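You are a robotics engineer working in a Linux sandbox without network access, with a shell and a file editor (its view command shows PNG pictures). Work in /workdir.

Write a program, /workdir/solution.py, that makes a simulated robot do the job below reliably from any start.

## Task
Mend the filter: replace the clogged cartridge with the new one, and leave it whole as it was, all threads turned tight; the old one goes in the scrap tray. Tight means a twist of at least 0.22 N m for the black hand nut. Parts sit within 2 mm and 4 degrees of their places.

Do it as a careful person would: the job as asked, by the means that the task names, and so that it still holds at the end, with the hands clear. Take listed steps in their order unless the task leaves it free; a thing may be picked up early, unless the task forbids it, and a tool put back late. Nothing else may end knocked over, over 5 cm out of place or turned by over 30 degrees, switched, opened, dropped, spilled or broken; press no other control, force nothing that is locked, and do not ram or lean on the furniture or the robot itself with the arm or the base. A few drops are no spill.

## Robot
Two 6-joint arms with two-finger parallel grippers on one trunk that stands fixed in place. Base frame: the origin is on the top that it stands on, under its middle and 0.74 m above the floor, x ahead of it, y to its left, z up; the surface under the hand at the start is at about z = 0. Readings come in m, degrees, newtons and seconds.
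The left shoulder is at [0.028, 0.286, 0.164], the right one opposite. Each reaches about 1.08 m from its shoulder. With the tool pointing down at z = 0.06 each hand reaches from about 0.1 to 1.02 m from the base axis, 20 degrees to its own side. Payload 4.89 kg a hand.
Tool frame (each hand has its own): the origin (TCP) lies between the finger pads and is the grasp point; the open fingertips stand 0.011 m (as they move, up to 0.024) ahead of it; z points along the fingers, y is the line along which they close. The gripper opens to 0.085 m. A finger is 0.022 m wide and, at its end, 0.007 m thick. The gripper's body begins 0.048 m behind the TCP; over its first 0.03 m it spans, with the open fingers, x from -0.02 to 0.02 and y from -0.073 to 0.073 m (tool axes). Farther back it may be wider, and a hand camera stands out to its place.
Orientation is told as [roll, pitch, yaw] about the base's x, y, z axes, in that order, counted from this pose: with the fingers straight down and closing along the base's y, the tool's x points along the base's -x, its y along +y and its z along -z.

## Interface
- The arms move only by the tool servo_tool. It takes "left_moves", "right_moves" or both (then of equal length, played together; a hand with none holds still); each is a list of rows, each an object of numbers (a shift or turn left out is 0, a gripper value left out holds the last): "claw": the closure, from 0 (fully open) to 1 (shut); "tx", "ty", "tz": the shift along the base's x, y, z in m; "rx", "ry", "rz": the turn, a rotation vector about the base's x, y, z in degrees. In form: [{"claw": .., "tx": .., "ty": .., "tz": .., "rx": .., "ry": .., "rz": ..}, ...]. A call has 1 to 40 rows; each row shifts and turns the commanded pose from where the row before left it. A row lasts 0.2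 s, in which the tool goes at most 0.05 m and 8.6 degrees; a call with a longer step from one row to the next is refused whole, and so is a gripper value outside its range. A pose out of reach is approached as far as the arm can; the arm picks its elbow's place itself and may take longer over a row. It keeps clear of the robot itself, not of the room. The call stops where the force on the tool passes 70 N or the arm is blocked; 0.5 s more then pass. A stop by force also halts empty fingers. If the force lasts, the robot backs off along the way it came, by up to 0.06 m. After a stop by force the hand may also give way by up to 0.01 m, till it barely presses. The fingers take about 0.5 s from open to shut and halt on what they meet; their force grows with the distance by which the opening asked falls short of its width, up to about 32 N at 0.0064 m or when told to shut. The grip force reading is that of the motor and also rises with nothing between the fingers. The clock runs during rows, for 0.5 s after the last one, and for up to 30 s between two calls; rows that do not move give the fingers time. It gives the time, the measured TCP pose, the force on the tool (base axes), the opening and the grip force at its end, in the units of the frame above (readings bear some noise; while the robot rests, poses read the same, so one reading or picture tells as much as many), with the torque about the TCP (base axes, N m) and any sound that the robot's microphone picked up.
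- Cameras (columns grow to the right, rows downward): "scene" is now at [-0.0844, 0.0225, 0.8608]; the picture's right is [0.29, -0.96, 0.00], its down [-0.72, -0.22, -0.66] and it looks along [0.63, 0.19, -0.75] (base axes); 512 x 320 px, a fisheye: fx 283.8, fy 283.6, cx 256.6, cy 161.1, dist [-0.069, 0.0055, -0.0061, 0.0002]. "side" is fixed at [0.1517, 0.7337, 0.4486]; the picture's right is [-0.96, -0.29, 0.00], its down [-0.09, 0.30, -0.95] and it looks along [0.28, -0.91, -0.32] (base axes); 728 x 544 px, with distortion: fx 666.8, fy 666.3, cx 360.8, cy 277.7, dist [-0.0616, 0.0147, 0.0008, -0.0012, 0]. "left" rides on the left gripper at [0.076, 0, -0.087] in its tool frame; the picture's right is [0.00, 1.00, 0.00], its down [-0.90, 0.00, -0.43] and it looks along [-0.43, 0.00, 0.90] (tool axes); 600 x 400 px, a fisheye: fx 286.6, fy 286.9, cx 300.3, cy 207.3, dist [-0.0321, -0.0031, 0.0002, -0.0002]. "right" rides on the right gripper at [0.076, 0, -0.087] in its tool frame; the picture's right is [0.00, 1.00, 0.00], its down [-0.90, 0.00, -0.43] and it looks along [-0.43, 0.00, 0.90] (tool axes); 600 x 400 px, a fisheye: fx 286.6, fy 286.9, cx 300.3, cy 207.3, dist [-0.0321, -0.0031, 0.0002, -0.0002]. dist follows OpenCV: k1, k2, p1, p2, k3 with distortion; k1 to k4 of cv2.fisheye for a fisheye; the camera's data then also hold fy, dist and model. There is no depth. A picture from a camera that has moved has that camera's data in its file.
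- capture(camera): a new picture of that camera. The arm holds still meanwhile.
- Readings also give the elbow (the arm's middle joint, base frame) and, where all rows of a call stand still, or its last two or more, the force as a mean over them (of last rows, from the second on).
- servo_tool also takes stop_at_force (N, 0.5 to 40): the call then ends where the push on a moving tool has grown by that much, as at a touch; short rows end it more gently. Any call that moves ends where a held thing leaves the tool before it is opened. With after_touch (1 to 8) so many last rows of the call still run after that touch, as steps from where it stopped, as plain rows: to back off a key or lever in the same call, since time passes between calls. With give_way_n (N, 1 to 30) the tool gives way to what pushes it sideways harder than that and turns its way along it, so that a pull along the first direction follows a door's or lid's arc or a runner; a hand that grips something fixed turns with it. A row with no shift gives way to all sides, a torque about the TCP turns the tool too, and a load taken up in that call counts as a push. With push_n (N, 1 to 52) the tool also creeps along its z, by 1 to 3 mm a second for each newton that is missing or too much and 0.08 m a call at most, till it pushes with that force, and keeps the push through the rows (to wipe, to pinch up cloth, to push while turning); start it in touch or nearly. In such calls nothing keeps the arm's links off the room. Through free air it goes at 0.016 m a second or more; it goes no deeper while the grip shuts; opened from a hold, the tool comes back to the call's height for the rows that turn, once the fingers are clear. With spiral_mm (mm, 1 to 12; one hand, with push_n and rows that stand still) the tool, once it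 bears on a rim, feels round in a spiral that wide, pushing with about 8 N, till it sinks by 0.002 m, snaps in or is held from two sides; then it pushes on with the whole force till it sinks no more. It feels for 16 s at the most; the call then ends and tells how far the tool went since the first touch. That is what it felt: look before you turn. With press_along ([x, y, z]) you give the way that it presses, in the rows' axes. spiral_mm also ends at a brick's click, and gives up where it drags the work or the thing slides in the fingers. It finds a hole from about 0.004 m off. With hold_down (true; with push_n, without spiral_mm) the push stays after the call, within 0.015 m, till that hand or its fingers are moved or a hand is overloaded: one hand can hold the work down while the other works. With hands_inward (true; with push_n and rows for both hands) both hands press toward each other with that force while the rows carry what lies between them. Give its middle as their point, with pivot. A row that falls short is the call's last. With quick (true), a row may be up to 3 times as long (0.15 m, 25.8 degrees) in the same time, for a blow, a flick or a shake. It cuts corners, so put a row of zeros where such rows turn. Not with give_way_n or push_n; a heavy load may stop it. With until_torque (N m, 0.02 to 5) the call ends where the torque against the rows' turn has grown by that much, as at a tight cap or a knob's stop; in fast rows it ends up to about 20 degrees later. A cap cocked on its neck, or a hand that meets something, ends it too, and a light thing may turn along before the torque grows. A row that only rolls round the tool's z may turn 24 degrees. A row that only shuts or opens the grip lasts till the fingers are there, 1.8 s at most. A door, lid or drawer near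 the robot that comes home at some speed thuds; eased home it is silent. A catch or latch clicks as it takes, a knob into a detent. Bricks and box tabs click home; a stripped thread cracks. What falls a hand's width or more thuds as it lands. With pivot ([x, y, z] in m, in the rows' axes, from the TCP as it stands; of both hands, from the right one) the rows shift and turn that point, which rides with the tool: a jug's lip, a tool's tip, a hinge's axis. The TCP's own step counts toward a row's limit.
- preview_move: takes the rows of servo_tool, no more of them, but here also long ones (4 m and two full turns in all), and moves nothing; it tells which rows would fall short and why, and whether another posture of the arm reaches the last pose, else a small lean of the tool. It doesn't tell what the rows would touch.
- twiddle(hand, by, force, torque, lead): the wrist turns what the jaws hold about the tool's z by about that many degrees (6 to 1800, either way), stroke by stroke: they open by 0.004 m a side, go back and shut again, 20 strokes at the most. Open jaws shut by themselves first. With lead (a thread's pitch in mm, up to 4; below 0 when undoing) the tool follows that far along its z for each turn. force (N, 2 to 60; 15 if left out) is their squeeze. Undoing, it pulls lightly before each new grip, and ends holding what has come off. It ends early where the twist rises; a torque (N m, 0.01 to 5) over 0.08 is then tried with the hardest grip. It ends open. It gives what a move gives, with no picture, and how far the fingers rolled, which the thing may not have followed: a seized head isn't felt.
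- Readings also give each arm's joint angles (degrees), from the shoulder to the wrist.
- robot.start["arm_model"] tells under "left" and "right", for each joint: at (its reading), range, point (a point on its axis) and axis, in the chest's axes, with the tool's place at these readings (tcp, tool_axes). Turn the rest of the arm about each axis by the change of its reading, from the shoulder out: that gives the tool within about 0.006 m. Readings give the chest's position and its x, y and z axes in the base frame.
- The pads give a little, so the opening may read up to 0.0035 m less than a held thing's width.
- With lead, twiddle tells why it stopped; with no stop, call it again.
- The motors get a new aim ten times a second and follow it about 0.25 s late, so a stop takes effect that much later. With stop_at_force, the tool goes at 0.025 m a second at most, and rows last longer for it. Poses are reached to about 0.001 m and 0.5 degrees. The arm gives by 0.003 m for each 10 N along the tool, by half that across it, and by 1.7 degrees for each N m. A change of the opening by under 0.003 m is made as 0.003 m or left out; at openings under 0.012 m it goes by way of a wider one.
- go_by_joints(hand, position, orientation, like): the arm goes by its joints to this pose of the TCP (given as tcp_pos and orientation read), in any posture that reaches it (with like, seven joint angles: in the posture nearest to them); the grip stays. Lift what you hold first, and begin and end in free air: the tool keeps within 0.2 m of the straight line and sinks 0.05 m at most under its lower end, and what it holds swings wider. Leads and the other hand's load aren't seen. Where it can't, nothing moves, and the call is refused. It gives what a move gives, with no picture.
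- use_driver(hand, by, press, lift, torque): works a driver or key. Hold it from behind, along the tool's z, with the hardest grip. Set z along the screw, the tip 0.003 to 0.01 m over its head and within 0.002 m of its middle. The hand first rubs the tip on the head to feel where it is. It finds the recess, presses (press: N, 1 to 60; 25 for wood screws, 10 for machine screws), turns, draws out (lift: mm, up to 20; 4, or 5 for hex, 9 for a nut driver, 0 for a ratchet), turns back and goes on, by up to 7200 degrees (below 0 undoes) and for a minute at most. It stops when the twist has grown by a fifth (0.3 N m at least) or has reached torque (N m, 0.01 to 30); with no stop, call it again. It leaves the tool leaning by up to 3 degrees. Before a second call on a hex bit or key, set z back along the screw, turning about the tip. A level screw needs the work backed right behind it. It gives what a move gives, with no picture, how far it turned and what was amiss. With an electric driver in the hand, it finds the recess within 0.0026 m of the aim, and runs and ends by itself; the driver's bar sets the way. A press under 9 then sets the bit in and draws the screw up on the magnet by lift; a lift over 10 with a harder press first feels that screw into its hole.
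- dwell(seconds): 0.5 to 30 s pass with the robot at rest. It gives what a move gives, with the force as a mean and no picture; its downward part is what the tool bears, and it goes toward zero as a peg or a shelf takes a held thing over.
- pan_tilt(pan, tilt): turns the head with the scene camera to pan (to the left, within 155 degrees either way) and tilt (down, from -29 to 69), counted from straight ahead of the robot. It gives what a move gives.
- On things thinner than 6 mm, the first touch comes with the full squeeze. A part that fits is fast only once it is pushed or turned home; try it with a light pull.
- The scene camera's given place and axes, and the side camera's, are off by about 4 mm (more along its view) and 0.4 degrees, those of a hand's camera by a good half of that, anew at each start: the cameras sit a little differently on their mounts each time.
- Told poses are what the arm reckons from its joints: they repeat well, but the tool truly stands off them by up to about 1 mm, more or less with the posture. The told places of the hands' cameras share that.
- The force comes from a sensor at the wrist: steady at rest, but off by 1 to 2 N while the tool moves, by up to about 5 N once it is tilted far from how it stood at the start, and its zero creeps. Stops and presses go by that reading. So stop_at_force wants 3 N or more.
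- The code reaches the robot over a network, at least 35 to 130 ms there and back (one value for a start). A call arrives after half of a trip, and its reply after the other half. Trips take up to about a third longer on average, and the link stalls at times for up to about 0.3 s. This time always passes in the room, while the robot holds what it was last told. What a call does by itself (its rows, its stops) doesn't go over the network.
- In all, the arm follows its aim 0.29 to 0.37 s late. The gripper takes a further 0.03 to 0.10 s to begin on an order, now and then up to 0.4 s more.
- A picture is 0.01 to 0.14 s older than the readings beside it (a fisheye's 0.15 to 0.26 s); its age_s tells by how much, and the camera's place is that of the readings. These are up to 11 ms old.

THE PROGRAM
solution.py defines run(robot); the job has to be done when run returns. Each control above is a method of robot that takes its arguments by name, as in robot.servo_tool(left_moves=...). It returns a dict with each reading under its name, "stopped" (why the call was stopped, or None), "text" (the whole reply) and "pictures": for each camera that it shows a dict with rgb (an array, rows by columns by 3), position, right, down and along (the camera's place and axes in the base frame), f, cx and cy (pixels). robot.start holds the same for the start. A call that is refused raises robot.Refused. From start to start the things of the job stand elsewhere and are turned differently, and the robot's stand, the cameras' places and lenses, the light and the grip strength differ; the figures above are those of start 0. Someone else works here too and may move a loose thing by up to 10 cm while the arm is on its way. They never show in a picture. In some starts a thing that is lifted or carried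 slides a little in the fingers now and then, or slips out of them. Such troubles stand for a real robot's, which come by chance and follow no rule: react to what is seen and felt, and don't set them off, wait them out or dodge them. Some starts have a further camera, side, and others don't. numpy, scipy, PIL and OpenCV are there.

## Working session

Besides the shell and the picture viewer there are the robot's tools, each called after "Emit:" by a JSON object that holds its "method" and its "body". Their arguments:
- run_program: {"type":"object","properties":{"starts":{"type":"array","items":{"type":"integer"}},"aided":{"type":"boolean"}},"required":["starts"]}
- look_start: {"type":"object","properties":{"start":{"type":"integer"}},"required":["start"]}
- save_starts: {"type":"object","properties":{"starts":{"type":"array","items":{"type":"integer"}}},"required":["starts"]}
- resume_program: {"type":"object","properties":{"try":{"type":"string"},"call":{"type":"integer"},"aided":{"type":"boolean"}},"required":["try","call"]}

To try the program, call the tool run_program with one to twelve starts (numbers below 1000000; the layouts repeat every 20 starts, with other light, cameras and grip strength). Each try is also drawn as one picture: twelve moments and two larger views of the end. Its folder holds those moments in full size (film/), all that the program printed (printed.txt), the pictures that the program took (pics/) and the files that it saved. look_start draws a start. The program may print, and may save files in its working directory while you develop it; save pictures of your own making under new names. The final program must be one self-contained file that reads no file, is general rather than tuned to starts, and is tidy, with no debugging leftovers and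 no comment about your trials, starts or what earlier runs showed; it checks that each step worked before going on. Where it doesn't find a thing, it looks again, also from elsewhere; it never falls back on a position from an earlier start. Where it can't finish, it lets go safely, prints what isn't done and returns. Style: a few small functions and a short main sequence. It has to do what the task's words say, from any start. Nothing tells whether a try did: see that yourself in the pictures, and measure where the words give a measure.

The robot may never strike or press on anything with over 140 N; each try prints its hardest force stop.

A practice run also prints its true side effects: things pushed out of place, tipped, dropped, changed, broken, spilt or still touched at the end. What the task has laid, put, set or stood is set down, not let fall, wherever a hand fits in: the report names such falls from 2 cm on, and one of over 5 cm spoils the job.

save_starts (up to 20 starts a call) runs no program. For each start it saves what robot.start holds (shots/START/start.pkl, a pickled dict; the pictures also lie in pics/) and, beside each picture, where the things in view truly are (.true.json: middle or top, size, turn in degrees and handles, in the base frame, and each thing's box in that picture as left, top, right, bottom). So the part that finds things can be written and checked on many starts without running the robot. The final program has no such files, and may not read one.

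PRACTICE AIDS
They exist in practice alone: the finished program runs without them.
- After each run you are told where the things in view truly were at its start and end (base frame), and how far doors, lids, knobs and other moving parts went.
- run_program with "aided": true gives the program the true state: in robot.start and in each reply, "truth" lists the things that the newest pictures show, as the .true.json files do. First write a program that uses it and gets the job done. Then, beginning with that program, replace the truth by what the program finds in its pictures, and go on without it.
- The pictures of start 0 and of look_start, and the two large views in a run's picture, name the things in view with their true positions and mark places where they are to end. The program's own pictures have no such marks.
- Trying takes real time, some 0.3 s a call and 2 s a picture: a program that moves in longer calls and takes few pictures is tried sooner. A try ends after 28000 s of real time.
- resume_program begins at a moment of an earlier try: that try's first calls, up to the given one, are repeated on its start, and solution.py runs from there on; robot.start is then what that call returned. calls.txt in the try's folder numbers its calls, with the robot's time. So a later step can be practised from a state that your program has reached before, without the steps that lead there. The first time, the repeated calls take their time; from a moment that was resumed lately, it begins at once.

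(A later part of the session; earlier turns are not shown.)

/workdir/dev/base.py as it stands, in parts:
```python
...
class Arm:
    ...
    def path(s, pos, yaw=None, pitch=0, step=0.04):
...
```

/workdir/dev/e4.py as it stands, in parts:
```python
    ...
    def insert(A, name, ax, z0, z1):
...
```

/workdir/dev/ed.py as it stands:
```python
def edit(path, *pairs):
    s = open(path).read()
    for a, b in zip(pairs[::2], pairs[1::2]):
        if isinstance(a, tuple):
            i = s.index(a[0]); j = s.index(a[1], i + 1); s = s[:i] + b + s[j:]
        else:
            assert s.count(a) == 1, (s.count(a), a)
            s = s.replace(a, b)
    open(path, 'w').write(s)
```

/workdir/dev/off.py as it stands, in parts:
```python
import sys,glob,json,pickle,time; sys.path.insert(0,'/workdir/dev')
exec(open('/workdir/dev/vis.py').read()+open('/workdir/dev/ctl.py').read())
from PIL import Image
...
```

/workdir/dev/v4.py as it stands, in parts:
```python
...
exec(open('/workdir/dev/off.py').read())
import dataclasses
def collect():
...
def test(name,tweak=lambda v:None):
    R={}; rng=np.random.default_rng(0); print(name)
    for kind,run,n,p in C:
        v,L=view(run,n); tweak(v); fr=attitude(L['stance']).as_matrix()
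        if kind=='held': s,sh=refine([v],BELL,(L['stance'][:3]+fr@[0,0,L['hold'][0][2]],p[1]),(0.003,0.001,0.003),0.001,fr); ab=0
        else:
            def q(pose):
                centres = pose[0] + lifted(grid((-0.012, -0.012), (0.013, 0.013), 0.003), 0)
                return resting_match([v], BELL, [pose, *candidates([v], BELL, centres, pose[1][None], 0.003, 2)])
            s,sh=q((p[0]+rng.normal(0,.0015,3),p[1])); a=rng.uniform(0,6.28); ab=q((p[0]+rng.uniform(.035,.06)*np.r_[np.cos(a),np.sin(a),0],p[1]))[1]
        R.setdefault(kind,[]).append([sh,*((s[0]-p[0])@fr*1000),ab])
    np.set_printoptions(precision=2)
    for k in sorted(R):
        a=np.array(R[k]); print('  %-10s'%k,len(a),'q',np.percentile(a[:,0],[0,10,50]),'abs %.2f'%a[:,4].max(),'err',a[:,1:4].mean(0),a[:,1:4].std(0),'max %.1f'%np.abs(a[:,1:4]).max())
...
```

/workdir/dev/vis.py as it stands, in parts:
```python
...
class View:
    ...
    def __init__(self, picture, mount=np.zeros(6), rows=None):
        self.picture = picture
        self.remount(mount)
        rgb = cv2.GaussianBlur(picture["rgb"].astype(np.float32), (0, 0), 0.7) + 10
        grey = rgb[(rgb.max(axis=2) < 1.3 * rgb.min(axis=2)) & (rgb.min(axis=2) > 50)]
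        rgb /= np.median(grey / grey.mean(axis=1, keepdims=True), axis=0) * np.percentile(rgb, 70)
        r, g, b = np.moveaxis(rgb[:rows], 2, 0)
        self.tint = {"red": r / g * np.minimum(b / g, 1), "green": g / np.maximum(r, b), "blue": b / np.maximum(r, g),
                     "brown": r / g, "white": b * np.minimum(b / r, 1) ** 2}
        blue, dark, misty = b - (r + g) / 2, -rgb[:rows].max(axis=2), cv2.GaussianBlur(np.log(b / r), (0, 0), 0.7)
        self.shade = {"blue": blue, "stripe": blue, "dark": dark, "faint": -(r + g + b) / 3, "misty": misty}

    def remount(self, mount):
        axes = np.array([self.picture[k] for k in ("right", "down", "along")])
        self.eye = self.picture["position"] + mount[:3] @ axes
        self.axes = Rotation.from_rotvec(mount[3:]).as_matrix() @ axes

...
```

```bash
cd /workdir && python3 - <<'EOF'
import sys; sys.path.insert(0,'dev')
from ed import edit
edit('dev/vis.py',
('        blue, dark, misty =','    def remount'),'''        self.shade = {"blue": b - (r + g) / 2, "dark": -rgb[:rows].max(axis=2), "stripe": np.log(b ** 0.5 / r),
                      "faint": np.log(r + g + b), "misty": cv2.GaussianBlur(np.log(b / r), (0, 0), 0.7)}

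''')
edit('dev/v4.py',"        R.setdefault","        if np.abs(s[0]-p[0]).max()>.0035: print('    ',kind,run,n,'%.2f'%sh,((s[0]-p[0])@fr*1000).round(1),(L['hold'][0]*1000).round(1) if kind=='held' else '')\n        R.setdefault",
"; ab=q((p[0]+","; ab=ABS and q((p[0]+","import dataclasses","import dataclasses; ABS=0")
EOF
cat > dev/v4t.py <<'EOF'
test('base'); E=BELL.edges
BELL=dataclasses.replace(BELL,edges=E+(("misty","side",-0.035,0.0255,0.045),)); test('inner side')
BELL=dataclasses.replace(BELL,edges=E+(("misty","side",-0.035,0.0255,0.045),("misty","rim",0.051,0.0255,1))); test('inner side+rim')
EOF
time python3 dev/v4.py
```

```text
base
     held 010_start2 266 0.46 [ 2.1  0.4 -6.0] [ -0.1   0.0 -43.3]
     held 010_start2 291 0.48 [ 1.8  0.9 -8.3] [ -0.2   0.0 -42.8]
     far-lying 015_start13 165 0.77 [ 1.5 -1.4 -8.2] 
     far-lying 016_start17 160 0.68 [ 5.1 -0.1 -4.6] 
     far 016_start17 454 0.80 [ 1.9  0.2 -4.5] 
     near-lying 016_start19 447 0.78 [ 0.9 -0.1 -7.0] 
     far-lying 016_start25 246 0.77 [ 5.6 -1.5 -3.7] 
     far 016_start3 156 0.71 [ 5.0 -2.3 -6.2] 
     far-lying 016_start6 254 0.71 [ 1.2  0.8 -3.8] 
  far        18 q [0.64 0.68 0.78] abs 0.00 err [ 1.04 -0.01 -1.38] [1.36 0.79 1.85] max 6.2
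  far-lying  7 q [0.68 0.70 0.77] abs 0.00 err [ 1.86 -0.09 -2.99] [2.41 0.95 3.01] max 8.2
  held       35 q [0.46 0.54 0.65] abs 0.00 err [ 0.76 -0.11  0.55] [0.90 0.55 1.99] max 8.3
  near       32 q [0.52 0.63 0.71] abs 0.00 err [ 0.76  0.17 -0.03] [1.20 0.75 0.91] max 2.8
  near-lying 16 q [0.62 0.66 0.75] abs 0.00 err [ 0.15 -0.16 -1.21] [0.34 0.87 1.78] max 7.0
inner side
     held 010_start2 266 0.47 [ 2.30  0.60 -6.00] [ -0.10   0.00 -43.30]
     held 010_start2 291 0.49 [ 2.30  0.70 -8.50] [ -0.20   0.00 -42.80]
     far 010_start24 205 0.87 [ 5.00  0.20 -5.50] 
     far 010_start28 228 0.73 [ 2.80  0.60 -5.60] 
     far 014_start2 215 0.72 [ 1.70  0.20 -3.70] 
     far 014_start45 332 0.72 [ 3.60  0.10 -3.00] 
     far 015_start13 350 0.82 [ 1.50 -1.40 -4.10] 
     far 015_start14 348 0.75 [ 3.50 -0.30 -4.70] 
     far 015_start17 325 0.76 [ 2.40  0.50 -4.50] 
     far-lying 016_start17 160 0.68 [ 5.80 -1.00 -7.30] 
     far 016_start19 155 0.68 [ 3.10  0.70 -5.70] 
     near-lying 016_start19 447 0.77 [ 0.70 -0.80 -6.20] 
     far 016_start19 466 0.70 [ 2.60  0.60 -5.40] 
     far-lying 016_start25 185 0.82 [-4.30  1.60 -0.30] 
     far-lying 016_start25 246 0.73 [ 6.90 -1.00 -6.80] 
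     far-lying 016_start6 165 0.72 [ 2.80  1.40 -4.50] 
     near-lying 016_start6 180 0.67 [-1.20  2.80  4.20] 
     far-lying 016_start6 254 0.67 [ 1.90  1.10 -6.00] 
  far        18 q [0.67 0.69 0.73] abs 0.00 err [ 1.79  0.02 -2.72] [1.47 0.52 2.58] max 5.7
  far-lying  7 q [0.67 0.68 0.73] abs 0.00 err [ 1.88  0.33 -3.86] [3.52 1.01 2.78] max 7.3
  held       35 q [0.44 0.49 0.57] abs 0.00 err [ 0.87 -0.11  0.47] [0.95 0.50 2.01] max 8.5
  near       32 q [0.51 0.58 0.67] abs 0.00 err [ 0.92  0.20 -0.24] [1.20 0.73 1.04] max 3.1
  near-lying 16 q [0.64 0.67 0.71] abs 0.00 err [ 0.18 -0.01 -1.44] [0.49 1.09 2.18] max 6.2
inner side+rim
     held 010_start2 266 0.44 [ 2.90  0.40 -8.20] [ -0.10   0.00 -43.30]
     held 010_start2 291 0.48 [ 2.20  0.30 -6.40] [ -0.20   0.00 -42.80]
     far 010_start24 205 0.84 [ 5.60  0.30 -5.60] 
     far 010_start28 228 0.71 [ 3.30  0.50 -5.00] 
     far 014_start45 332 0.72 [ 3.70  0.10 -2.00] 
     far 015_start13 350 0.78 [ 2.10 -1.30 -4.10] 
     far 015_start14 348 0.76 [ 4.40 -0.10 -6.00] 
     far 015_start17 325 0.75 [ 2.70  0.50 -3.70] 
     far 016_start11 160 0.70 [ 2.70  0.20 -4.40] 
     far-lying 016_start17 160 0.68 [ 4.60 -0.70 -5.80] 
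     far 016_start19 155 0.69 [ 3.20  0.70 -4.30] 
     far 016_start19 466 0.70 [ 2.50  0.80 -6.00] 
     far-lying 016_start25 185 0.79 [-3.70  1.40 -1.70] 
     far-lying 016_start25 246 0.76 [  8.40  -0.00 -10.80] 
     far 016_start3 156 0.71 [-0.70 -0.50  3.80] 
     far-lying 016_start6 165 0.70 [ 3.20  1.70 -5.20] 
     near-lying 016_start6 180 0.65 [-1.20  2.80  4.10] 
     far-lying 016_start6 254 0.66 [ 1.40  0.60 -4.30] 
  far        18 q [0.66 0.69 0.72] abs 0.00 err [ 1.97  0.03 -2.48] [1.68 0.53 2.78] max 6.0
  far-lying  7 q [0.66 0.67 0.76] abs 0.00 err [ 2.08  0.46 -4.56] [3.52 0.78 2.99] max 10.8
  held       35 q [0.44 0.48 0.55] abs 0.00 err [ 1.14 -0.15 -0.49] [0.97 0.48 1.78] max 8.2
  near       32 q [0.54 0.60 0.68] abs 0.00 err [ 0.99  0.26 -0.36] [1.22 0.72 0.95] max 2.9
  near-lying 16 q [0.64 0.65 0.71] abs 0.00 err [ 0.17 -0.06 -0.93] [0.45 1.11 1.43] max 4.1
real	1m51.055s
user	1m43.650s
sys	0m2.822s
```

```bash
cd /workdir && cat mk.sh && wc -l dev/vis.py dev/ctl.py && cat dev/vis.py
```

```text
cd /workdir; cat dev/vis.py dev/ctl.py "$@" > solution.py; python3 -c "import solution"
  323 dev/vis.py
  684 dev/ctl.py
 1007 total
"""Mend the water filter: nut and bell off, clogged cartridge to the scrap tray, new one in, bell on, nut tight."""
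from contextlib import suppress
from dataclasses import dataclass
from functools import lru_cache

import cv2
import numpy as np
from scipy.ndimage import map_coordinates
from scipy.optimize import least_squares
from scipy.spatial.transform import Rotation

UP = np.array([0.0, 0.0, 1.0])
TABLE = ((0.02, -0.45), (0.62, 0.48))  # the corners of the work area, between the arms
SURE = 0.53  # a part that matches so well is there


@dataclass(frozen=True)
class Part:
    """A round part. Its pose is a pair: its middle, and its axis (up when it is fitted)."""
    name: str
    height: float
    radius: float
    grip: float   # the TCP's place above the middle when the part is held from the top
    seat: float   # the middle's height on the filter
    edges: tuple  # (colour, shape, place along the axis, radius, end), see outline()

    @property
    def span(self):
        """How wide the fingers open for it."""
        return 2 * self.radius + 0.016


CAPS = tuple(("blue", shape, end * z, r, end) for end in (1, -1)
             for shape, z, r in (("rim", 0.0468, 0.0208), ("seam", 0.041, 0.0206), ("bore", 0.047, 0.0075)))
NEW = Part("new cartridge", 0.094, 0.021, 0.043, 0.079, CAPS)
OLD = Part("clogged cartridge", 0.094, 0.021, 0.043, 0.079, CAPS)
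BAND = 0.007  # the width of the bell's blue band
WIDE = 4
BELL = Part("bell", 0.102, 0.029, 0.043, 0.083, (
    ("misty", "rim", 0.046, 0.029, 1), ("misty", "side", -0.035, 0.029, 0.045), ("stripe", "ring", -0.039, 0.0292, 1),
    ("blue", "band", -0.039 - BAND / 2, 0.0292, 1), ("blue", "band", -0.039 + BAND / 2, 0.0292, -1)))
NUT = Part("nut", 0.021, 0.019, 0.0155, 0.1445, (("dark", "rim", 0.010, 0.0188, 1), ("dark", "rim", -0.0025, 0.0188, -1),
                                                ("dark", "side", -0.0025, 0.0188, 0.010), ("dark", "bore", -0.0105, 0.0095, -1)))
# The head is told by its foot plate and label; its axis lies in the plate and points to the label.
LABEL = Part("label", 0.110, 0.060, 0.0, 0.010, (("blue", "oblong", 0.0484, 0.035, 0.0047),))
HEAD = Part("filter head", 0.110, 0.060, 0.0, 0.010, LABEL.edges + (("faint", "oblong", 0, 0.060, 0.055),))
# The contrast of a clear edge: of something blue or dark, a thin blue stripe, a faint edge either way round, clear plastic.
CLEAR_EDGE = {"blue": 0.12, "dark": 0.12, "stripe": 0.06, "faint": 0.06, "misty": 0.04}


def unit(v):
    return v / (np.linalg.norm(v, axis=-1, keepdims=True) + 1e-12)


def grid(low, high, step):
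    return np.mgrid[low[0]:high[0]:step, low[1]:high[1]:step].reshape(2, -1).T


def lifted(points, z):
    return np.c_[points[:, :2], np.full(len(points), z)]


class View:
    """A fisheye picture with its camera; mount corrects the camera's told place (m) and turn (rad)."""

    def __init__(self, picture, mount=np.zeros(6), rows=None):
        self.picture = picture
        self.remount(mount)
        rgb = cv2.GaussianBlur(picture["rgb"].astype(np.float32), (0, 0), 0.7) + 10
        grey = rgb[(rgb.max(axis=2) < 1.3 * rgb.min(axis=2)) & (rgb.min(axis=2) > 50)]
        rgb /= np.median(grey / grey.mean(axis=1, keepdims=True), axis=0) * np.percentile(rgb, 70)
        r, g, b = np.moveaxis(rgb[:rows], 2, 0)
        self.tint = {"red": r / g * np.minimum(b / g, 1), "green": g / np.maximum(r, b), "blue": b / np.maximum(r, g),
                     "brown": r / g, "white": b * np.minimum(b / r, 1) ** 2}
        self.shade = {"blue": b - (r + g) / 2, "dark": -rgb[:rows].max(axis=2), "stripe": np.log(b ** 0.5 / r),
                      "faint": np.log(r + g + b), "misty": cv2.GaussianBlur(np.log(b / r), (0, 0), 0.7)}

    def remount(self, mount):
        axes = np.array([self.picture[k] for k in ("right", "down", "along")])
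        self.eye = self.picture["position"] + mount[:3] @ axes
        self.axes = Rotation.from_rotvec(mount[3:]).as_matrix() @ axes

    def project(self, points):
        """The rows and columns at which the points show."""
        x, y, z = np.moveaxis((points - self.eye) @ self.axes.T, -1, 0)
        off = np.hypot(x, y) + 1e-9
        angle = np.arctan2(off, z)
        lens = self.picture
        scale = np.where(angle < 1.05, angle * np.polyval([*lens["dist"][::-1], 1], angle ** 2), 100) / off
        return np.array([lens["fy"] * scale * y + lens["cy"], lens["f"] * scale * x + lens["cx"]])

    def sample(self, image, points):
        return map_coordinates(image, self.project(points), order=1, cval=np.nan)

    def shows(self, points):
        return np.isfinite(self.sample(self.shade["dark"], points))

    def contrast(self, colour, points, step):
        """How clearly an edge runs through the points, with its colour on the side of the step; 1 is clear."""
        if colour == "misty":  # the tint tells where clear plastic is, but its edges are sharper in brightness
            colour = "faint"

        def shade(steps):
            return self.sample(self.shade[colour], points + steps * step)
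        change = shade(0) - np.maximum(shade(3), shade(-3)) if colour == "stripe" else shade(1) - shade(-1)
        return np.nan_to_num(np.abs(change) if colour == "faint" else change) / CLEAR_EDGE[colour]

    @lru_cache(maxsize=6)
    def edge_map(self, colour, slack):
        """For each of 16 directions, how clear an edge facing that way lies within slack pixels."""
        image, ways = self.shade[colour], np.arange(16) * np.pi / 8
        if colour == "stripe":
            shifts = np.round(3 * np.c_[np.sin(ways), np.cos(ways)]).astype(int)
            change = image - [np.maximum(np.roll(image, by, (0, 1)), np.roll(image, -by, (0, 1))) for by in shifts]
        else:
            down, right = (cv2.Sobel(image, cv2.CV_32F, *order, scale=0.25) for order in ((0, 1), (1, 0)))
            facing = np.cos(np.arctan2(down, right) - ways[:, None, None])
            change = np.hypot(down, right) * ((np.abs(facing) if colour == "faint" else facing) > 0.93)
        if colour == "blue":
            change *= cv2.dilate(self.tint["blue"], np.ones((5, 5))) > 1.08
        disc = cv2.getStructuringElement(cv2.MORPH_ELLIPSE, (2 * slack + 1,) * 2)
        return np.array([cv2.blur(cv2.dilate(clear, disc), (3, 3)) for clear in np.clip(change / CLEAR_EDGE[colour], 0, 1)])


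def outline(part, centre, axis, view, count):
    """Points on a part's edges, for one pose or many. Yields for each edge: its colour, the points,
    a step of one pixel across the edge into the colour, and which points are in sight.
    A rim bounds an end face, a bore pierces it, a seam is a cap's inner edge, a ring on clear plastic shows all round,
    and a side is the wall's silhouette from z to end."""
    centre, axis = centre[..., None, :], axis[..., None, :]
    height = np.sum((view.eye - centre) * axis, -1, keepdims=True)
    out = view.eye - centre - height * axis
    front, flank = unit(out), np.cross(axis, unit(out))
    turn = (np.arange(count)[:, None] + 0.5) * 2 * np.pi / count
    for colour, shape, z, r, end in part.edges:
        graze = np.minimum(r / np.linalg.norm(out, axis=-1, keepdims=True), 1)
        if shape == "side":
            radial = graze * front + np.sign(np.sin(turn)) * np.sqrt(1 - graze ** 2) * flank
            seen = (graze < 0.8) & ((end - z) / np.hypot(1, height * graze / r) > 0.009)
            z, along, inward = z + (end - z) * np.abs(turn / np.pi - 1), axis, -radial
        elif shape == "oblong":
            cos, sin, beside = np.cos(turn), np.sin(turn), np.cross(UP, axis)
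            size, long = np.maximum(np.abs(cos), np.abs(sin)), np.abs(cos) > np.abs(sin)
            z, radial = z + end * cos / size, beside * sin / size
            along, inward, seen = np.where(long, beside, axis), np.where(long, -cos * axis, -radial), True
        else:
            radial = np.cos(turn) * front + np.sin(turn) * flank
            along, wall, face = np.cross(axis, radial), np.cos(turn) > graze, end * (height - z) > 0
            pixels = BAND * r * np.abs(np.cos(turn) / graze - 1) * view.picture["f"] / ((r / graze) ** 2 + (height - z) ** 2)
            inward, seen = {"rim": (-radial - end * axis, wall ^ face), "seam": (end * axis, wall),
                            "bore": (radial, end * (height - z) * graze > 0.4 * r),
                            "band": (end * axis, pixels > WIDE), "ring": (radial, (1 < pixels) & (pixels <= WIDE))}[shape]
        points = centre + z * axis + r * radial
        ray = points - view.eye
        step = unit(np.cross(ray, along)) * np.linalg.norm(ray, axis=-1, keepdims=True) / view.picture["f"]
        step *= np.sign(np.sum(step * inward, -1, keepdims=True))
        yield colour, points, step, np.broadcast_to(seen, points.shape)[..., 0]


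def trace(view, part, centre, axis, span):
    """Find a part's edges up to span pixels from where its pose puts them. Gives a row for each point:
    its place along the axis, its offset from it, the plane through the eye that holds the edge, and its weight."""
    rows = []
    shifts = np.arange(-span, span + 0.01, 0.25)
    for colour, points, step, seen in outline(part, centre, axis, view, 48):
        points, step = points[seen], step[seen]
        clear = view.contrast(colour, points[:, None] + shifts[:, None] * step[:, None], step[:, None])
        best = np.argmax(clear * np.exp(-0.5 * (shifts / span) ** 2), axis=1)
        weight = np.clip(clear[np.arange(len(best)), best], 0, 1) * (np.abs(shifts[best]) < span)
        ray = points - view.eye
        plane = unit(np.cross(np.cross(step, ray), ray + shifts[best, None] * step))
        z = (points - centre) @ axis
        rows.append(np.c_[z, points - centre - np.outer(z, axis), plane @ view.axes.T, weight][view.shows(points)])
    return np.vstack(rows)


def misfit(view, traced, centre, axis):
    """By how many pixels a part in this pose misses the traced edges."""
    radial = traced[:, 1:4] - np.outer(traced[:, 1:4] @ axis, axis)
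    rays = unit((centre + np.outer(traced[:, 0], axis) + radial - view.eye) @ view.axes.T)
    return np.sum(rays * traced[:, 4:7], axis=1) * view.picture["f"]


def fit(views, part, pose_of, spread, spans):
    """Adjust the numbers that pose_of() turns into a pose, each within about its spread, till the part's
    edges match the views. Gives these numbers and the share of the outline that was found."""
    x = np.zeros(len(spread))
    for span in spans:
        pose = pose_of(x * spread)
        traces = [trace(view, part, *pose, span) for view in views]
        weights = np.vstack(traces)[:, 7]

        def misses(x):
            pose = pose_of(x * spread)
            return np.concatenate([misfit(view, traced, *pose) for view, traced in zip(views, traces)])

        def cost(x):
            miss = misses(x) * 4 / span
            return np.r_[weights * np.sign(miss) * np.sqrt(np.log1p(miss ** 2)), x]
        x = least_squares(cost, x, method="lm", ftol=1e-4).x
    return x * spread, np.sum(weights * (np.abs(misses(x)) < 1)) / max(len(weights), 40)


def refine(views, part, pose, shift, lean, frame=np.eye(3)):
    """The part's pose near the given one, and the share of its outline that was found.
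    It may shift and lean by about so much along the frame's axes."""
    def pose_of(x):
        return pose[0] + frame @ x[:3], unit(pose[1] + frame @ x[3:])
    x, share = fit(views, part, pose_of, np.r_[np.ones(3) * shift, np.ones(3) * lean], (6, 3, 2))
    return pose_of(x), share


def likeness(views, part, centres, axes, step):
    """For many poses about step apart, how much of the part's outline the views show."""
    score, total = 0, 0
    for view in views:
        slack = int(0.7 * step * view.picture["f"] / np.linalg.norm(centres - view.eye, axis=1).min() + 1)
        for colour, points, across, seen in outline(part, centres, axes, view, 16):
            at = view.project(points)
            way = np.round(np.arctan2(*(view.project(points + across) - at)) * 8 / np.pi) % 16
            clear = map_coordinates(view.edge_map(colour, slack), [way, *at], order=0, cval=0.4)
            score, total = score + np.sum(clear * seen, axis=1), total + np.sum(seen, axis=1)
    return score / total


def candidates(views, part, centres, axes, step, count=4):
    """The likeliest few of all pairs of these middles and axes."""
    centres = centres[np.any([view.shows(centres) for view in views], axis=0)]
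    if part.edges[0][0] == "blue":
        for view in views:
            gap = cv2.distanceTransform(np.uint8(view.tint["blue"] < 1.12), cv2.DIST_L2, 3)
            reach = 0.6 * part.height * view.picture["f"] / np.linalg.norm(centres - view.eye, axis=1)
            centres = centres[~(view.sample(gap, centres) > reach)]
    if not len(centres):
        return
    scores = np.array([likeness(views, part, centres, axis, step) for axis in axes])
    for _ in range(count):
        a, c = np.unravel_index(np.argmax(scores), scores.shape)
        yield centres[c], axes[a]
        scores[np.ix_(axes @ axes[a] > 0.8, np.linalg.norm(centres - centres[c], axis=1) < 0.02)] = 0


def best_match(views, part, poses, **freedom):
    """Of these poses, refined, the one whose outline shows best, and that share."""
    return max((refine(views, part, pose, **freedom) for pose in poses), key=lambda match: match[1], default=(None, 0))


def resting_match(views, part, poses):
    """The best match among poses in which the part stands or lies, and how well it matches, from 0 to 1."""
    turn = 0.1 * is_lying(poses[0])
    loose = part not in (HEAD, LABEL)
    pose, share = best_match(views, part, poses, shift=(0.01, 0.01, 0.002 * loose), lean=(turn, turn, 0.2 * turn * loose))
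    return pose, np.sqrt(share * likeness(views, part, pose[0][None], pose[1], 0.003)[0]) * plausibility(views, part, pose)


def is_lying(pose):
    return abs(pose[1][2]) < 0.7


def is_upright(pose):
    return pose[1][2] > 0.7


def plausibility(views, part, pose):
    """Check what the outline doesn't tell: only the clogged cartridge is brown,
    only an upturned nut shows its brass hub, and a nut seldom stays on its edge."""
    centre, axis = pose

    def mostly(colour, least, spots):
        tints = np.array([view.sample(view.tint[colour], points) for view, points in zip(views, spots)])
        return np.mean(tints > least) > np.mean(tints <= least)
    if part.edges is CAPS:
        core = centre + np.outer(np.linspace(-0.03, 0.03, 20), axis)
        pleats = [core + 0.02 * unit(np.cross(axis, np.cross(view.eye - centre, axis))) for view in views]
        return mostly("brown", 1.2, pleats) == (part is OLD)
    if part is NUT and is_lying(pose):
        return 0.8
    if part is NUT:
        return mostly("blue", 0.75, [centre + 0.01 * UP + 0.007 * level_axes(360)] * len(views)) == is_upright(pose)
    return 1


def sight(views, part, pose):
    """The pose of a resting part close to the given pose, or None where it isn't there."""
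    centres = pose[0] + lifted(grid((-0.012, -0.012), (0.013, 0.013), 0.003), 0)
    pose, quality = resting_match(views, part, [pose, *candidates(views, part, centres, pose[1][None], 0.003, 2)])
    return pose if quality > SURE else None


def search(views, part, places):
    """Poses about these places in which the part seems to rest, the likeliest first."""
    standing, lying = part.height / 2 + 0.004, part.radius + 0.003
    if part is HEAD:
        postures = [(part.seat, level_axes(360))]
    elif part.edges is CAPS:
        postures = [(standing, UP[None]), (lying, level_axes(180)), (lying + 0.015, unit(level_axes(360) + 0.35 * UP))]
    else:
        postures = [(standing, UP[None]), (standing, -UP[None]), (lying, level_axes(360))]
    matches = [resting_match(views, part, [pose]) for z, axes in postures
               for pose in candidates(views, part, lifted(places, z), axes, 0.006)]
    poses = []
    for pose, quality in sorted(matches, key=lambda match: -match[1]):
        if quality > 0.8 * SURE and all(np.linalg.norm(pose[0] - other[0]) > 0.015 for other in poses):
            poses.append(pose)
    return poses


def level_axes(span, step=10):
    angles = np.radians(np.arange(0, span, step))
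    return np.c_[np.cos(angles), np.sin(angles), 0 * angles]


def patch(views, colour, least, z, area, near=TABLE[0]):
    """The points, at height z, of the coloured patch that all views agree on and that is nearest to this area."""
    points = lifted(grid(near, TABLE[1], 0.004), z)
    tints = np.array([view.sample(view.tint[colour], points) for view in views])
    mask = np.any(tints > least, axis=0) & ~np.any(tints <= least, axis=0)
    mask = cv2.morphologyEx(np.uint8(mask).reshape(len(set(points[:, 0])), -1), cv2.MORPH_CLOSE, np.ones((3, 3)))
    hulls = [cv2.convexHull(c) for c in cv2.findContours(mask, cv2.RETR_EXTERNAL, cv2.CHAIN_APPROX_SIMPLE)[0]]
    errors = [abs(cv2.contourArea(hull) * 0.004 ** 2 / area - 1) for hull in hulls]
    if min(errors, default=1) > 0.9:
        return points[:0]
    return points[cv2.fillConvexPoly(0 * mask, hulls[np.argmin(errors)], 1).ravel() > 0]
```

```bash
cd /workdir && sed -n 1,420p dev/ctl.py
```

```text
PITCH = 0.00125   # the thread's advance in one turn
THREAD = 0.0075   # how far above its seat the nut comes free
CLEAR = 0.168     # what passes at this height clears the filter's rod
TWIST = 0.33      # the torque to tighten to, with a margin over the 0.22 N m asked
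WRIST = 156       # how far the wrist rolls either way
NEAR = 0.04       # how far short of a loose part the hand stops to look
TIPS = 0.0235     # how far the nearly shut fingertips stand ahead of the TCP
ROW = ("tx", "ty", "tz", "rx", "ry", "rz")
# The hand as balls (x, y, z, radius): camera, body and wrist about the TCP, and a finger about its pad.
HAND = np.array([[-0.08, 0, 0.105, 0.035], [0, 0, 0.1, 0.045], [0, 0, 0.17, 0.045], [0, 0, 0.242, 0.065]])
FINGER = np.array([[0.006, 0.004, -0.016, 0.005], [-0.006, 0.004, -0.016, 0.005], [0, 0.009, 0.015, 0.011], [0, 0.016, 0.045, 0.02]])
# Things to keep clear of are posts (x, y, top, radius): the robot's mast, its feet, the ground that is
# hard to reach round them, and whatever stands beside the work area.
FIXTURES = [(0.03, 0, 0, 0.06)] + [post for side in (1, -1) for post in (
    (0.06, 0.42 * side, 0.25, 0.09), (0.06, 0.42 * side, 0, 0.2), (0.35, 0.97 * side, 0.15, 0.5))]
# The filter head as posts (to the side of its rod, top, radius): plate, collar, ports and rod.
HEAD_POSTS = ((0, 0.01, 0.08), (0, 0.04, 0.04), (0.055, 0.035, 0.02), (-0.055, 0.035, 0.02), (0, 0.155, 0.008))
# The colour, least tint, height and area of the flat things; the leaflet stands behind the others.
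FLAT = {"tray": ("red", 1.2, 0.025, 0.0215), "board": ("green", 1.12, 0.01, 0.029), "leaflet": ("white", 0.8, 0, 0.05, (0.4, -0.4))}
OPEN_AIR = ((0.24, -0.16), (0.42, 0.16))  # where either hand moves freely
LOOKOUTS = (((0.26, 0.14), (0.26, -0.14)), ((0.42, 0.1), (0.42, -0.1)),
            ((0.34, 0.26), (0.3, 0.05)), ((0.34, -0.26), (0.3, -0.05)))


class Trouble(Exception):
    """A step did not work out."""


def wrap(angle):
    return (angle + 180) % 360 - 180


def bearing(direction):
    return np.degrees(np.arctan2(direction[1], direction[0]))


def attitude(stance):
    """The turn of a stance, which is a tool pose as x, y, z, roll, pitch and yaw."""
    return Rotation.from_euler("xyz", stance[..., 3:], degrees=True)


def raised(stance, by):
    return stance + [0, 0, by, 0, 0, 0]


def backed(stance, by):
    return stance + np.r_[attitude(stance).apply(by * UP), 0, 0, 0]


def spine(part, centre, axis):
    """Points on a part's axis: its middle and one near each end."""
    return centre + np.outer((0, 0.35, -0.35), axis) * part.height


def leaning_posts(xs, ys):
    """Posts for the leaflet, of which these points were seen. It leans back from its front edge, which may go on unseen."""
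    for y in np.arange(ys.max(initial=-0.1) - 0.5, ys.min(initial=0.1) + 0.5, 0.012):
        front = min(xs[abs(ys - y) < 0.03], default=min(xs, default=0.48))
        for depth in np.arange(0, 0.2, 0.01):
            yield front + depth, y, 1.4 * depth, 0.005


def rows_through(stances, step, turn):
    """Rows that lead from stance to stance, no longer than step and turn, with a halt at each corner."""
    rows = []
    for start, end in zip(stances, stances[1:]):
        shift, angles = np.split(end - start, 2)
        way = np.linspace(start, end, int(max(np.linalg.norm(shift) / step, np.abs(angles).sum() / turn)) + 2)
        turns = (attitude(way[1:]) * attitude(way[:-1]).inv()).as_rotvec(degrees=True)
        rows += [dict(zip(ROW, row)) for row in np.c_[np.diff(way[:, :3], axis=0), turns].tolist()] + [{}]
    return rows[:-1]


class Bench:
    """What is known of the things on the table."""

    def __init__(self):
        self.mounted = {NUT, BELL, OLD}  # the parts that are on the rod
        self.poses = {}                  # where the head and the loose parts were last seen
        self.patches = {name: np.zeros((0, 3)) for name in FLAT}
        self.posts = FIXTURES

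    def note_surroundings(self, views):
        for name, known in self.patches.items():
            self.patches[name] = known if len(known) else patch(views, *FLAT[name])
        tray, board, leaflet = self.patches.values()
        wall = [point for point in tray[:, :2] if self.depth_in_tray(point) < 0.006]
        self.posts = np.array(FIXTURES + [(*point, 0.03, 0) for point in wall] + [(x, y, 0, 0) for x, y, _ in tray[::5]]
                              + [(*point, 0.005) for point in board[::5]] + list(leaning_posts(*leaflet.T[:2])))

    def depth_in_tray(self, point):
        return cv2.pointPolygonTest(cv2.convexHull(np.float32(self.patches["tray"][:, :2])), point[:2].tolist(), True)

    def room(self, balls, but=None):
        """How far each of these balls stays from everything on the table but one part."""
        posts = [self.posts]
        for part, (centre, axis) in self.poses.items():
            if part is HEAD:
                posts += [[*(centre + out * np.cross(UP, axis))[:2], top, radius] for out, top, radius in HEAD_POSTS]
                posts += [[*centre[:2], fitted.seat + fitted.height / 2, fitted.radius] for fitted in self.mounted]
            elif part is not but:
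                posts += [[*point[:2], 2 * centre[2], part.radius] for point in spine(part, centre, axis)]
        posts = np.vstack(posts)
        beside = np.linalg.norm(balls[:, None, :2] - posts[:, :2], axis=2) - posts[:, 3]
        return np.maximum(beside, balls[:, 2:3] - posts[:, 2]).min(axis=1) - balls[:, 3]

    def vacant(self):
        """The places where a part that is missed might be."""
        strips = np.array_split(grid(*TABLE, 0.006), 20)
        return np.vstack([strip[self.room(np.c_[lifted(strip, 0.02), 0 * strip[:, 0]]) > 0] for strip in strips])

    def free_spots(self):
        """Bare places before the robot, the roomiest first."""
        spots = grid((0.12, -0.24), (0.41, 0.25), 0.02)
        merit = np.minimum(self.room(np.c_[spots, 0 * spots]), 0.08) - 0.03 * np.linalg.norm(spots - (0.3, 0), axis=1)
        return spots[np.argsort(-merit)[:12]]


class Arm:
    def __init__(self, robot, readings, bench, name, side):
        self.robot, self.readings, self.bench, self.name, self.side = robot, readings, bench, name, side
        self.mount = np.zeros(6)  # the correction of its camera
        self.bias = np.zeros(2)   # from where this camera puts the head by its label to the rod
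        self.load = None          # the part in the fingers
        self.hold = None          # that part's pose relative to the tool

    def __getitem__(self, reading):
        return np.array(self.readings[f"{self.name}_{reading}"])

    @property
    def stance(self):
        joints, (roll, pitch, yaw) = self["joint angles"], self["orientation"]
        wound = self.side * (joints[-1] - joints[0])
        return np.r_[self["tcp_pos"], roll, pitch, wound + wrap(yaw - wound)]

    def aim(self, place, yaw=None, pitch=0, roll=0):
        """The stance at this place, with the yaw counted the way the wrist gets there; by default it rolls to its middle."""
        out = np.array(place[:2]) - (0.06, 0.42 * self.side)
        middle = bearing(out) + self.side * np.degrees(np.arcsin(min(1, 0.134 / np.linalg.norm(out))))
        return np.r_[place, roll, pitch, middle + (0 if yaw is None else wrap(yaw - middle))]

    def facing(self, place, way):
        """The stance at this place in which the camera looks that way, as nearly as the wrist allows."""
        stance = self.aim(place)
        return stance + [0, 0, 0, 0, 0, np.clip(wrap(bearing(way) - stance[5]), -WRIST, WRIST)]

    def holding(self, centre, yaw, tipped=0):
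        """The stance that holds the load with its middle at this place, upright or tipped forward by so many degrees."""
        offset, (x, y, z) = self.hold
        roll, pitch = np.degrees(y * z), tipped - np.degrees(np.arctan2(x, z))
        return self.aim(centre - attitude(np.r_[centre, roll, pitch, yaw]).apply(offset), yaw, pitch, roll)

    def balls(self, stance, width):
        """The fingers at this opening, the hand and the two joints behind it, as balls."""
        finger, turn = FINGER + [0, width / 2, 0, 0], attitude(stance)
        balls = np.r_[finger, finger * [1, -1, 1, 1], HAND]
        balls[:, :3] = stance[:3] + turn.apply(balls[:, :3])
        across = attitude(self.aim(balls[-1, :3])).apply([0, 1, 0])
        joint = balls[-1, :3] - 0.1 * unit(np.cross(across, turn.apply(UP)))
        return np.r_[balls, [[*joint, 0.06], [*(joint + 0.127 * self.side * across), 0.06]]]

    def holds(self, part):
        return abs(self["width"] - 2 * part.radius) < 0.003

    def send(self, rows, **options):
        """Play the rows, and tell whether something stopped them."""
        for first in range(0, len(rows), 40):
            self.readings.update(self.robot.servo_tool(**{f"{self.name}_moves": rows[first:first + 40]}, **options))
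            if self.load and (not self.holds(self.load) or "left the tool" in str(self.readings["stopped"])):
                raise Trouble(f"the {self.load.name} slipped out of the fingers")
            if self.readings["stopped"]:
                return True
        return False

    def move(self, *stances, step=0.03, **options):
        self.send(rows_through([self.stance, *stances], step, 8), **options)
        miss = np.abs(self.stance - stances[-1])
        if miss[:3].max() > 0.003 or miss[3:].max() > 3:
            raise Trouble(f"the {self.name} hand fell short of its aim")

    def open(self, width=0.085):
        self.send([{"claw": max(1 - float(width) / 0.085, 0)}])

    def feel(self, stance):
        """Go gently toward the stance, as far as the first touch."""
        return self.send(rows_through([self.stance, stance], 0.0025, 8), stop_at_force=4)

    def wiggle(self):
        """Rock the load on the rim that it bears on, round an ever wider cone, till it sinks in."""
        rim, lean = self.stance[2], 0.24 * np.sqrt(np.arange(101))
        for steps in np.diff(lean * np.exp(5j * np.pi * lean)).reshape(-1, 5).tolist():
            if self.stance[2] > rim - 0.002:
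                self.send([{"rx": step.real, "ry": step.imag} for step in steps], push_n=2)

    def route(self, goal):
        """The corners of a way to the goal: up, across with the hand upright, and down. A load stays low where it can."""
        start, z = self.stance, CLEAR + 0.03
        *aside, back = attitude(start).inv().apply((goal - start)[:3])
        if np.hypot(*aside) < 0.015 and np.abs(goal - start)[3:].max() < 10:
            return [backed(start, max(back, 0)), backed(goal, max(-back, 0))]
        if self.load:
            low = self.bench.room(np.linspace([*start[:2], 0.12, 0.1], [*goal[:2], 0.12, 0.1], 15)).min() > 0
            z = self.load.height / 2 + self.load.grip + (0.04 if low else CLEAR)
        up, over = (raised(stance, max(z - stance[2], 0)) for stance in (start, goal))
        return [up, *(stance * [1, 1, 1, 0, 0, 1] for stance in (up, over) if abs(stance[4]) > 10), over]

    def travel(self, goal):
        """Go to the goal; down among the things on the table the hand stops at a touch."""
        *way, over = self.route(goal)
        if goal[2] < min(CLEAR + 0.02, over[2] - 0.005):
            self.move(*way, over, over + (goal - over) * max(over[2] - CLEAR - 0.03, 0) / (over[2] - goal[2]))
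            self.move(goal, step=0.005, stop_at_force=6)
        else:
            self.move(*way, over, goal)

    def reaches(self, *stances):
        """Whether the hand can get to these stances in turn, with some roll to spare at the last."""
        rolled = [stances[-1] + [0, 0, 0, 0, 0, spare] for spare in (8, -8)]
        rows = list(filter(None, rows_through([self.stance, *self.route(stances[0]), *stances, *rolled], 0.1, 20)))
        return "fall short" not in self.robot.preview_move(**{f"{self.name}_moves": rows[:40]})["text"]

    def park(self):
        self.travel(self.aim([0.55, 0.36 * self.side, 0.42]))

    def look(self, rows=None):
        self.send([{}])
        return View(self.robot.capture(camera=self.name)["pictures"][self.name], self.mount, rows)

    def grip(self, part):
        self.send([{"claw": 1}])
        if not self.holds(part):
            raise Trouble(f"the fingers missed the {part.name}")

    def take(self, part, pose):
        """Grip the part in this pose; the fingers centre it between them."""
        inverse = attitude(self.stance).inv()
        self.hold = inverse.apply(pose[0] - self["tcp_pos"]) * [1, 0, 1], unit(inverse.apply(pose[1]) * [1, 0, 1])
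        self.grip(part)
        self.load = part

    def check_hold(self):
        """See whether the load has slid or tilted in the fingers."""
        views, frame, tcp = [self.look()], attitude(self.stance).as_matrix(), self["tcp_pos"]
        pose = tcp + frame @ self.hold[0], frame @ self.hold[1]
        centres = pose[0] + grid((-0.018, -0.024), (0.019, 0.025), 0.003) @ frame.T[::2]
        axes = Rotation.from_rotvec(np.outer(range(-24, 25, 4), frame[:, 1]), degrees=True).apply(pose[1])
        seen, share = refine(views, self.load, pose, (0.003, 0.001, 0.003), 0.001, frame)
        slid, slid_share = best_match(views, self.load, [pose, *candidates(views, self.load, centres, axes, 0.003)],
                                      shift=(0.003, 0.001, 0.003), lean=(0.05, 0.01, 0.05), frame=frame)
        if slid_share > share + 0.07:
            seen, share = slid, slid_share
        if share > 0.3:
            self.hold = (seen[0] - tcp) @ frame, seen[1] @ frame

    def land(self, centre, yaw, tipped):
        """Lower the load to this place till it touches, and tell whether it got there."""
        self.travel(raised(self.holding(centre, yaw, tipped), 0.03))
        self.check_hold()
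        stance = self.holding(centre, yaw, tipped)
        self.move(raised(stance, 0.025), step=0.005)
        self.feel(raised(stance, -0.01))
        return self.stance[2] - stance[2] < 0.008

    def release(self):
        """Let go and draw back."""
        self.load = None
        self.open(self["width"] + 0.02)
        self.send(rows_through([self.stance, backed(self.stance, NEAR)], 0.02, 8))
        self.open()


class Mender:
    def __init__(self, robot):
        readings, self.robot, self.bench = dict(robot.start), robot, Bench()
        self.arm, self.idle = (Arm(robot, readings, self.bench, *which) for which in (("left", 1), ("right", -1)))
        self.poses, self.mounted, self.rod = self.bench.poses, self.bench.mounted, None

    # Looking

    def survey(self, lookouts):
        views = []
        for place in sorted(lookouts, key=lambda place: np.linalg.norm(place - self.arm.stance[:2])):
            with suppress(Trouble):
                self.arm.travel(self.arm.aim([*place, 0.38], 0))
            views.append(self.arm.look(rows=245))
        self.bench.note_surroundings(views)
        return views

    def guesses(self, part):
        """Where the part was last seen, then where it seems to be from one pair of lookouts after another."""
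        if part in self.poses:
            yield self.poses[part]
            del self.poses[part]
        for lookouts in LOOKOUTS:
            views = self.survey(lookouts)
            yield from search(views, part, self.bench.vacant())[:3]

    def home_in(self, part, approach):
        """Approach the part and look, till it shows where it was expected. Gives its pose."""
        for pose in self.guesses(part):
            for _ in range(4):
                approach(*pose)
                seen = sight([self.arm.look()], LABEL if part is HEAD else part, pose)
                if seen is None:
                    break
                if np.linalg.norm(seen[0] - pose[0]) < 0.002:
                    self.poses[part] = seen
                    self.mounted.discard(part)
                    return seen
                pose = seen
        self.mounted.add(part)  # the one place left
        raise Trouble(f"the {part.name} is nowhere to be seen")

    def over_filter(self, z):
        """Bring the tool over the rod, with its camera on the label's side."""
        def approach(centre, axis):
            self.arm.travel(self.arm.facing([*centre[:2], z], -axis))
        self.rod = self.home_in(HEAD, approach)[0][:2] + self.arm.bias

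    def locate(self, part):
        """The pose of a loose part, as seen from close by and not from behind the filter."""
        def approach(centre, _):
            place = np.r_[np.clip(centre[:2], *OPEN_AIR), 0.24]
            with suppress(Trouble):
                self.arm.travel(self.arm.facing(place, centre - place + 0.02 * unit(self.poses[HEAD][0] - centre)))
        return self.home_in(part, approach)

    def calibrate(self):
        """Learn how the working arm's camera sits, by looking at the nut from three sides."""
        arm, views = self.arm, []
        self.over_filter(0.26)
        front, middle = arm.stance[5], arm.aim([*self.rod, 0])[5]
        for yaw, z in ((front, 0.26), (middle + 120, 0.26), (middle + 120, 0.2), (middle - 120, 0.26),
                       (middle - 120, 0.2), (front, 0.2)):
            arm.move(arm.aim([*self.rod, z], yaw))
            views.append(arm.look())

        def pose_of(x):
            for view in views:
                view.remount(x[2:])
            return np.r_[self.rod + x[:2], NUT.seat], UP
        x, share = fit(views, NUT, pose_of, np.repeat([0.01, 0.002, 0.004], [2, 3, 3]), (12, 6, 3, 2, 2))
        rod, head = pose_of(x)[0][:2], sight(views[::5], LABEL, self.poses.pop(HEAD))
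        if share < 0.6 or head is None or np.linalg.norm(rod - head[0][:2]) > 0.002:
            raise Trouble("the views of the nut do not agree")
        arm.mount, arm.bias, self.poses[HEAD] = x[2:], rod - head[0][:2], head

    def find_tray(self):
        """Look at the scrap tray from above. Gives its middle."""
        known = self.bench.patches["tray"]
        for place in ([known[:, :2].mean(axis=0) + (0.04, 0)] if len(known) else []) + list(sum(LOOKOUTS, ())):
            stance = self.arm.aim([*place, 0.3], 0)
            if self.arm.reaches(stance):
                self.arm.travel(stance)
                views = [self.arm.look()]
                points = patch(views, *FLAT["tray"])
                if 0.8 < len(points) * 0.004 ** 2 / FLAT["tray"][3] < 1.35:
                    self.bench.patches["tray"] = points
                    self.bench.note_surroundings(views)
                    return np.array(cv2.minAreaRect(np.float32(1000 * points[:, :2]))[0]) / 1000
        raise Trouble("the scrap tray is nowhere to be seen")

    # Choosing

    def feasible(self, part, stances, width):
        """Of these stances, those in reach that leave the hand room; first the roomiest that take little turning."""
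        def room(stance):
            balls = np.vstack([self.arm.balls(backed(stance, by), width) for by in (0, NEAR)])
            return np.minimum(self.bench.room(balls, part), 0.025)

        def merit(stance):
            strain = abs(stance[5] - self.arm.aim(stance[:3])[5]) + 2 * abs(stance[5] - self.arm.stance[5])
            return room(stance).sum() - 1e-5 * strain
        for stance in sorted(stances, key=merit, reverse=True):
            if room(stance).min() > 0 and self.arm.reaches(backed(stance, NEAR), stance):
                yield stance

    def best_stance(self, choices, part, pose, width):
        """The best of the choices for a part in this pose, or None."""
        return next((stance for group in choices(self.arm, part, pose) for stance in self.feasible(part, group, width)), None)

    def choose(self, *wishes):
        """The best stance, with the other arm if need be."""
        stance = self.best_stance(*wishes)
        if stance is None:
            self.change_arms()
            stance = self.best_stance(*wishes)
        return stance

    def change_arms(self):
        self.arm.park()
        self.arm, self.idle = self.idle, self.arm

    # Handling

    def take_up(self, part, stance):
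        """Take the loose part that was just seen, with two more looks on the way down."""
        arm, pose = self.arm, self.poses.pop(part)
        arm.open(part.span)
        for short, slack in ((NEAR, 0.01), (0, 0.006)):
            arm.travel(backed(stance, short))
            seen = sight([arm.look()], part, pose)
            if seen is None or np.linalg.norm((seen[0] - pose[0])[:2]) > slack:
                raise Trouble(f"the {part.name} is no longer under the hand")
            stance, pose = stance + np.r_[(seen[0] - pose[0])[:2], 0, 0, 0, 0], seen
        reverse = part.edges is CAPS and pose[1] @ attitude(stance).apply([1, 0, 1]) < 0
        arm.take(part, (pose[0], -pose[1] if reverse else pose[1]))

    def drag(self, part, pose):
        """Roll or slide a part that leaves the fingers no room toward the open, with the fingertips on top of it."""
        def merit(shift):
            balls = np.c_[lifted(spine(part, *pose) + shift, 0), np.zeros(3)]
            return self.bench.room(balls, part).min() - 0.1 * np.linalg.norm(balls[0, :2] - (0.3, 0))
        shift = max(0.03 * level_axes(360, 30), key=merit)
        stance = self.choose(touches, part, (pose[0] - shift / 4, pose[1]), 0)
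        if stance is None:
            raise Trouble(f"the {part.name} is out of reach")
        self.arm.open(0)
```

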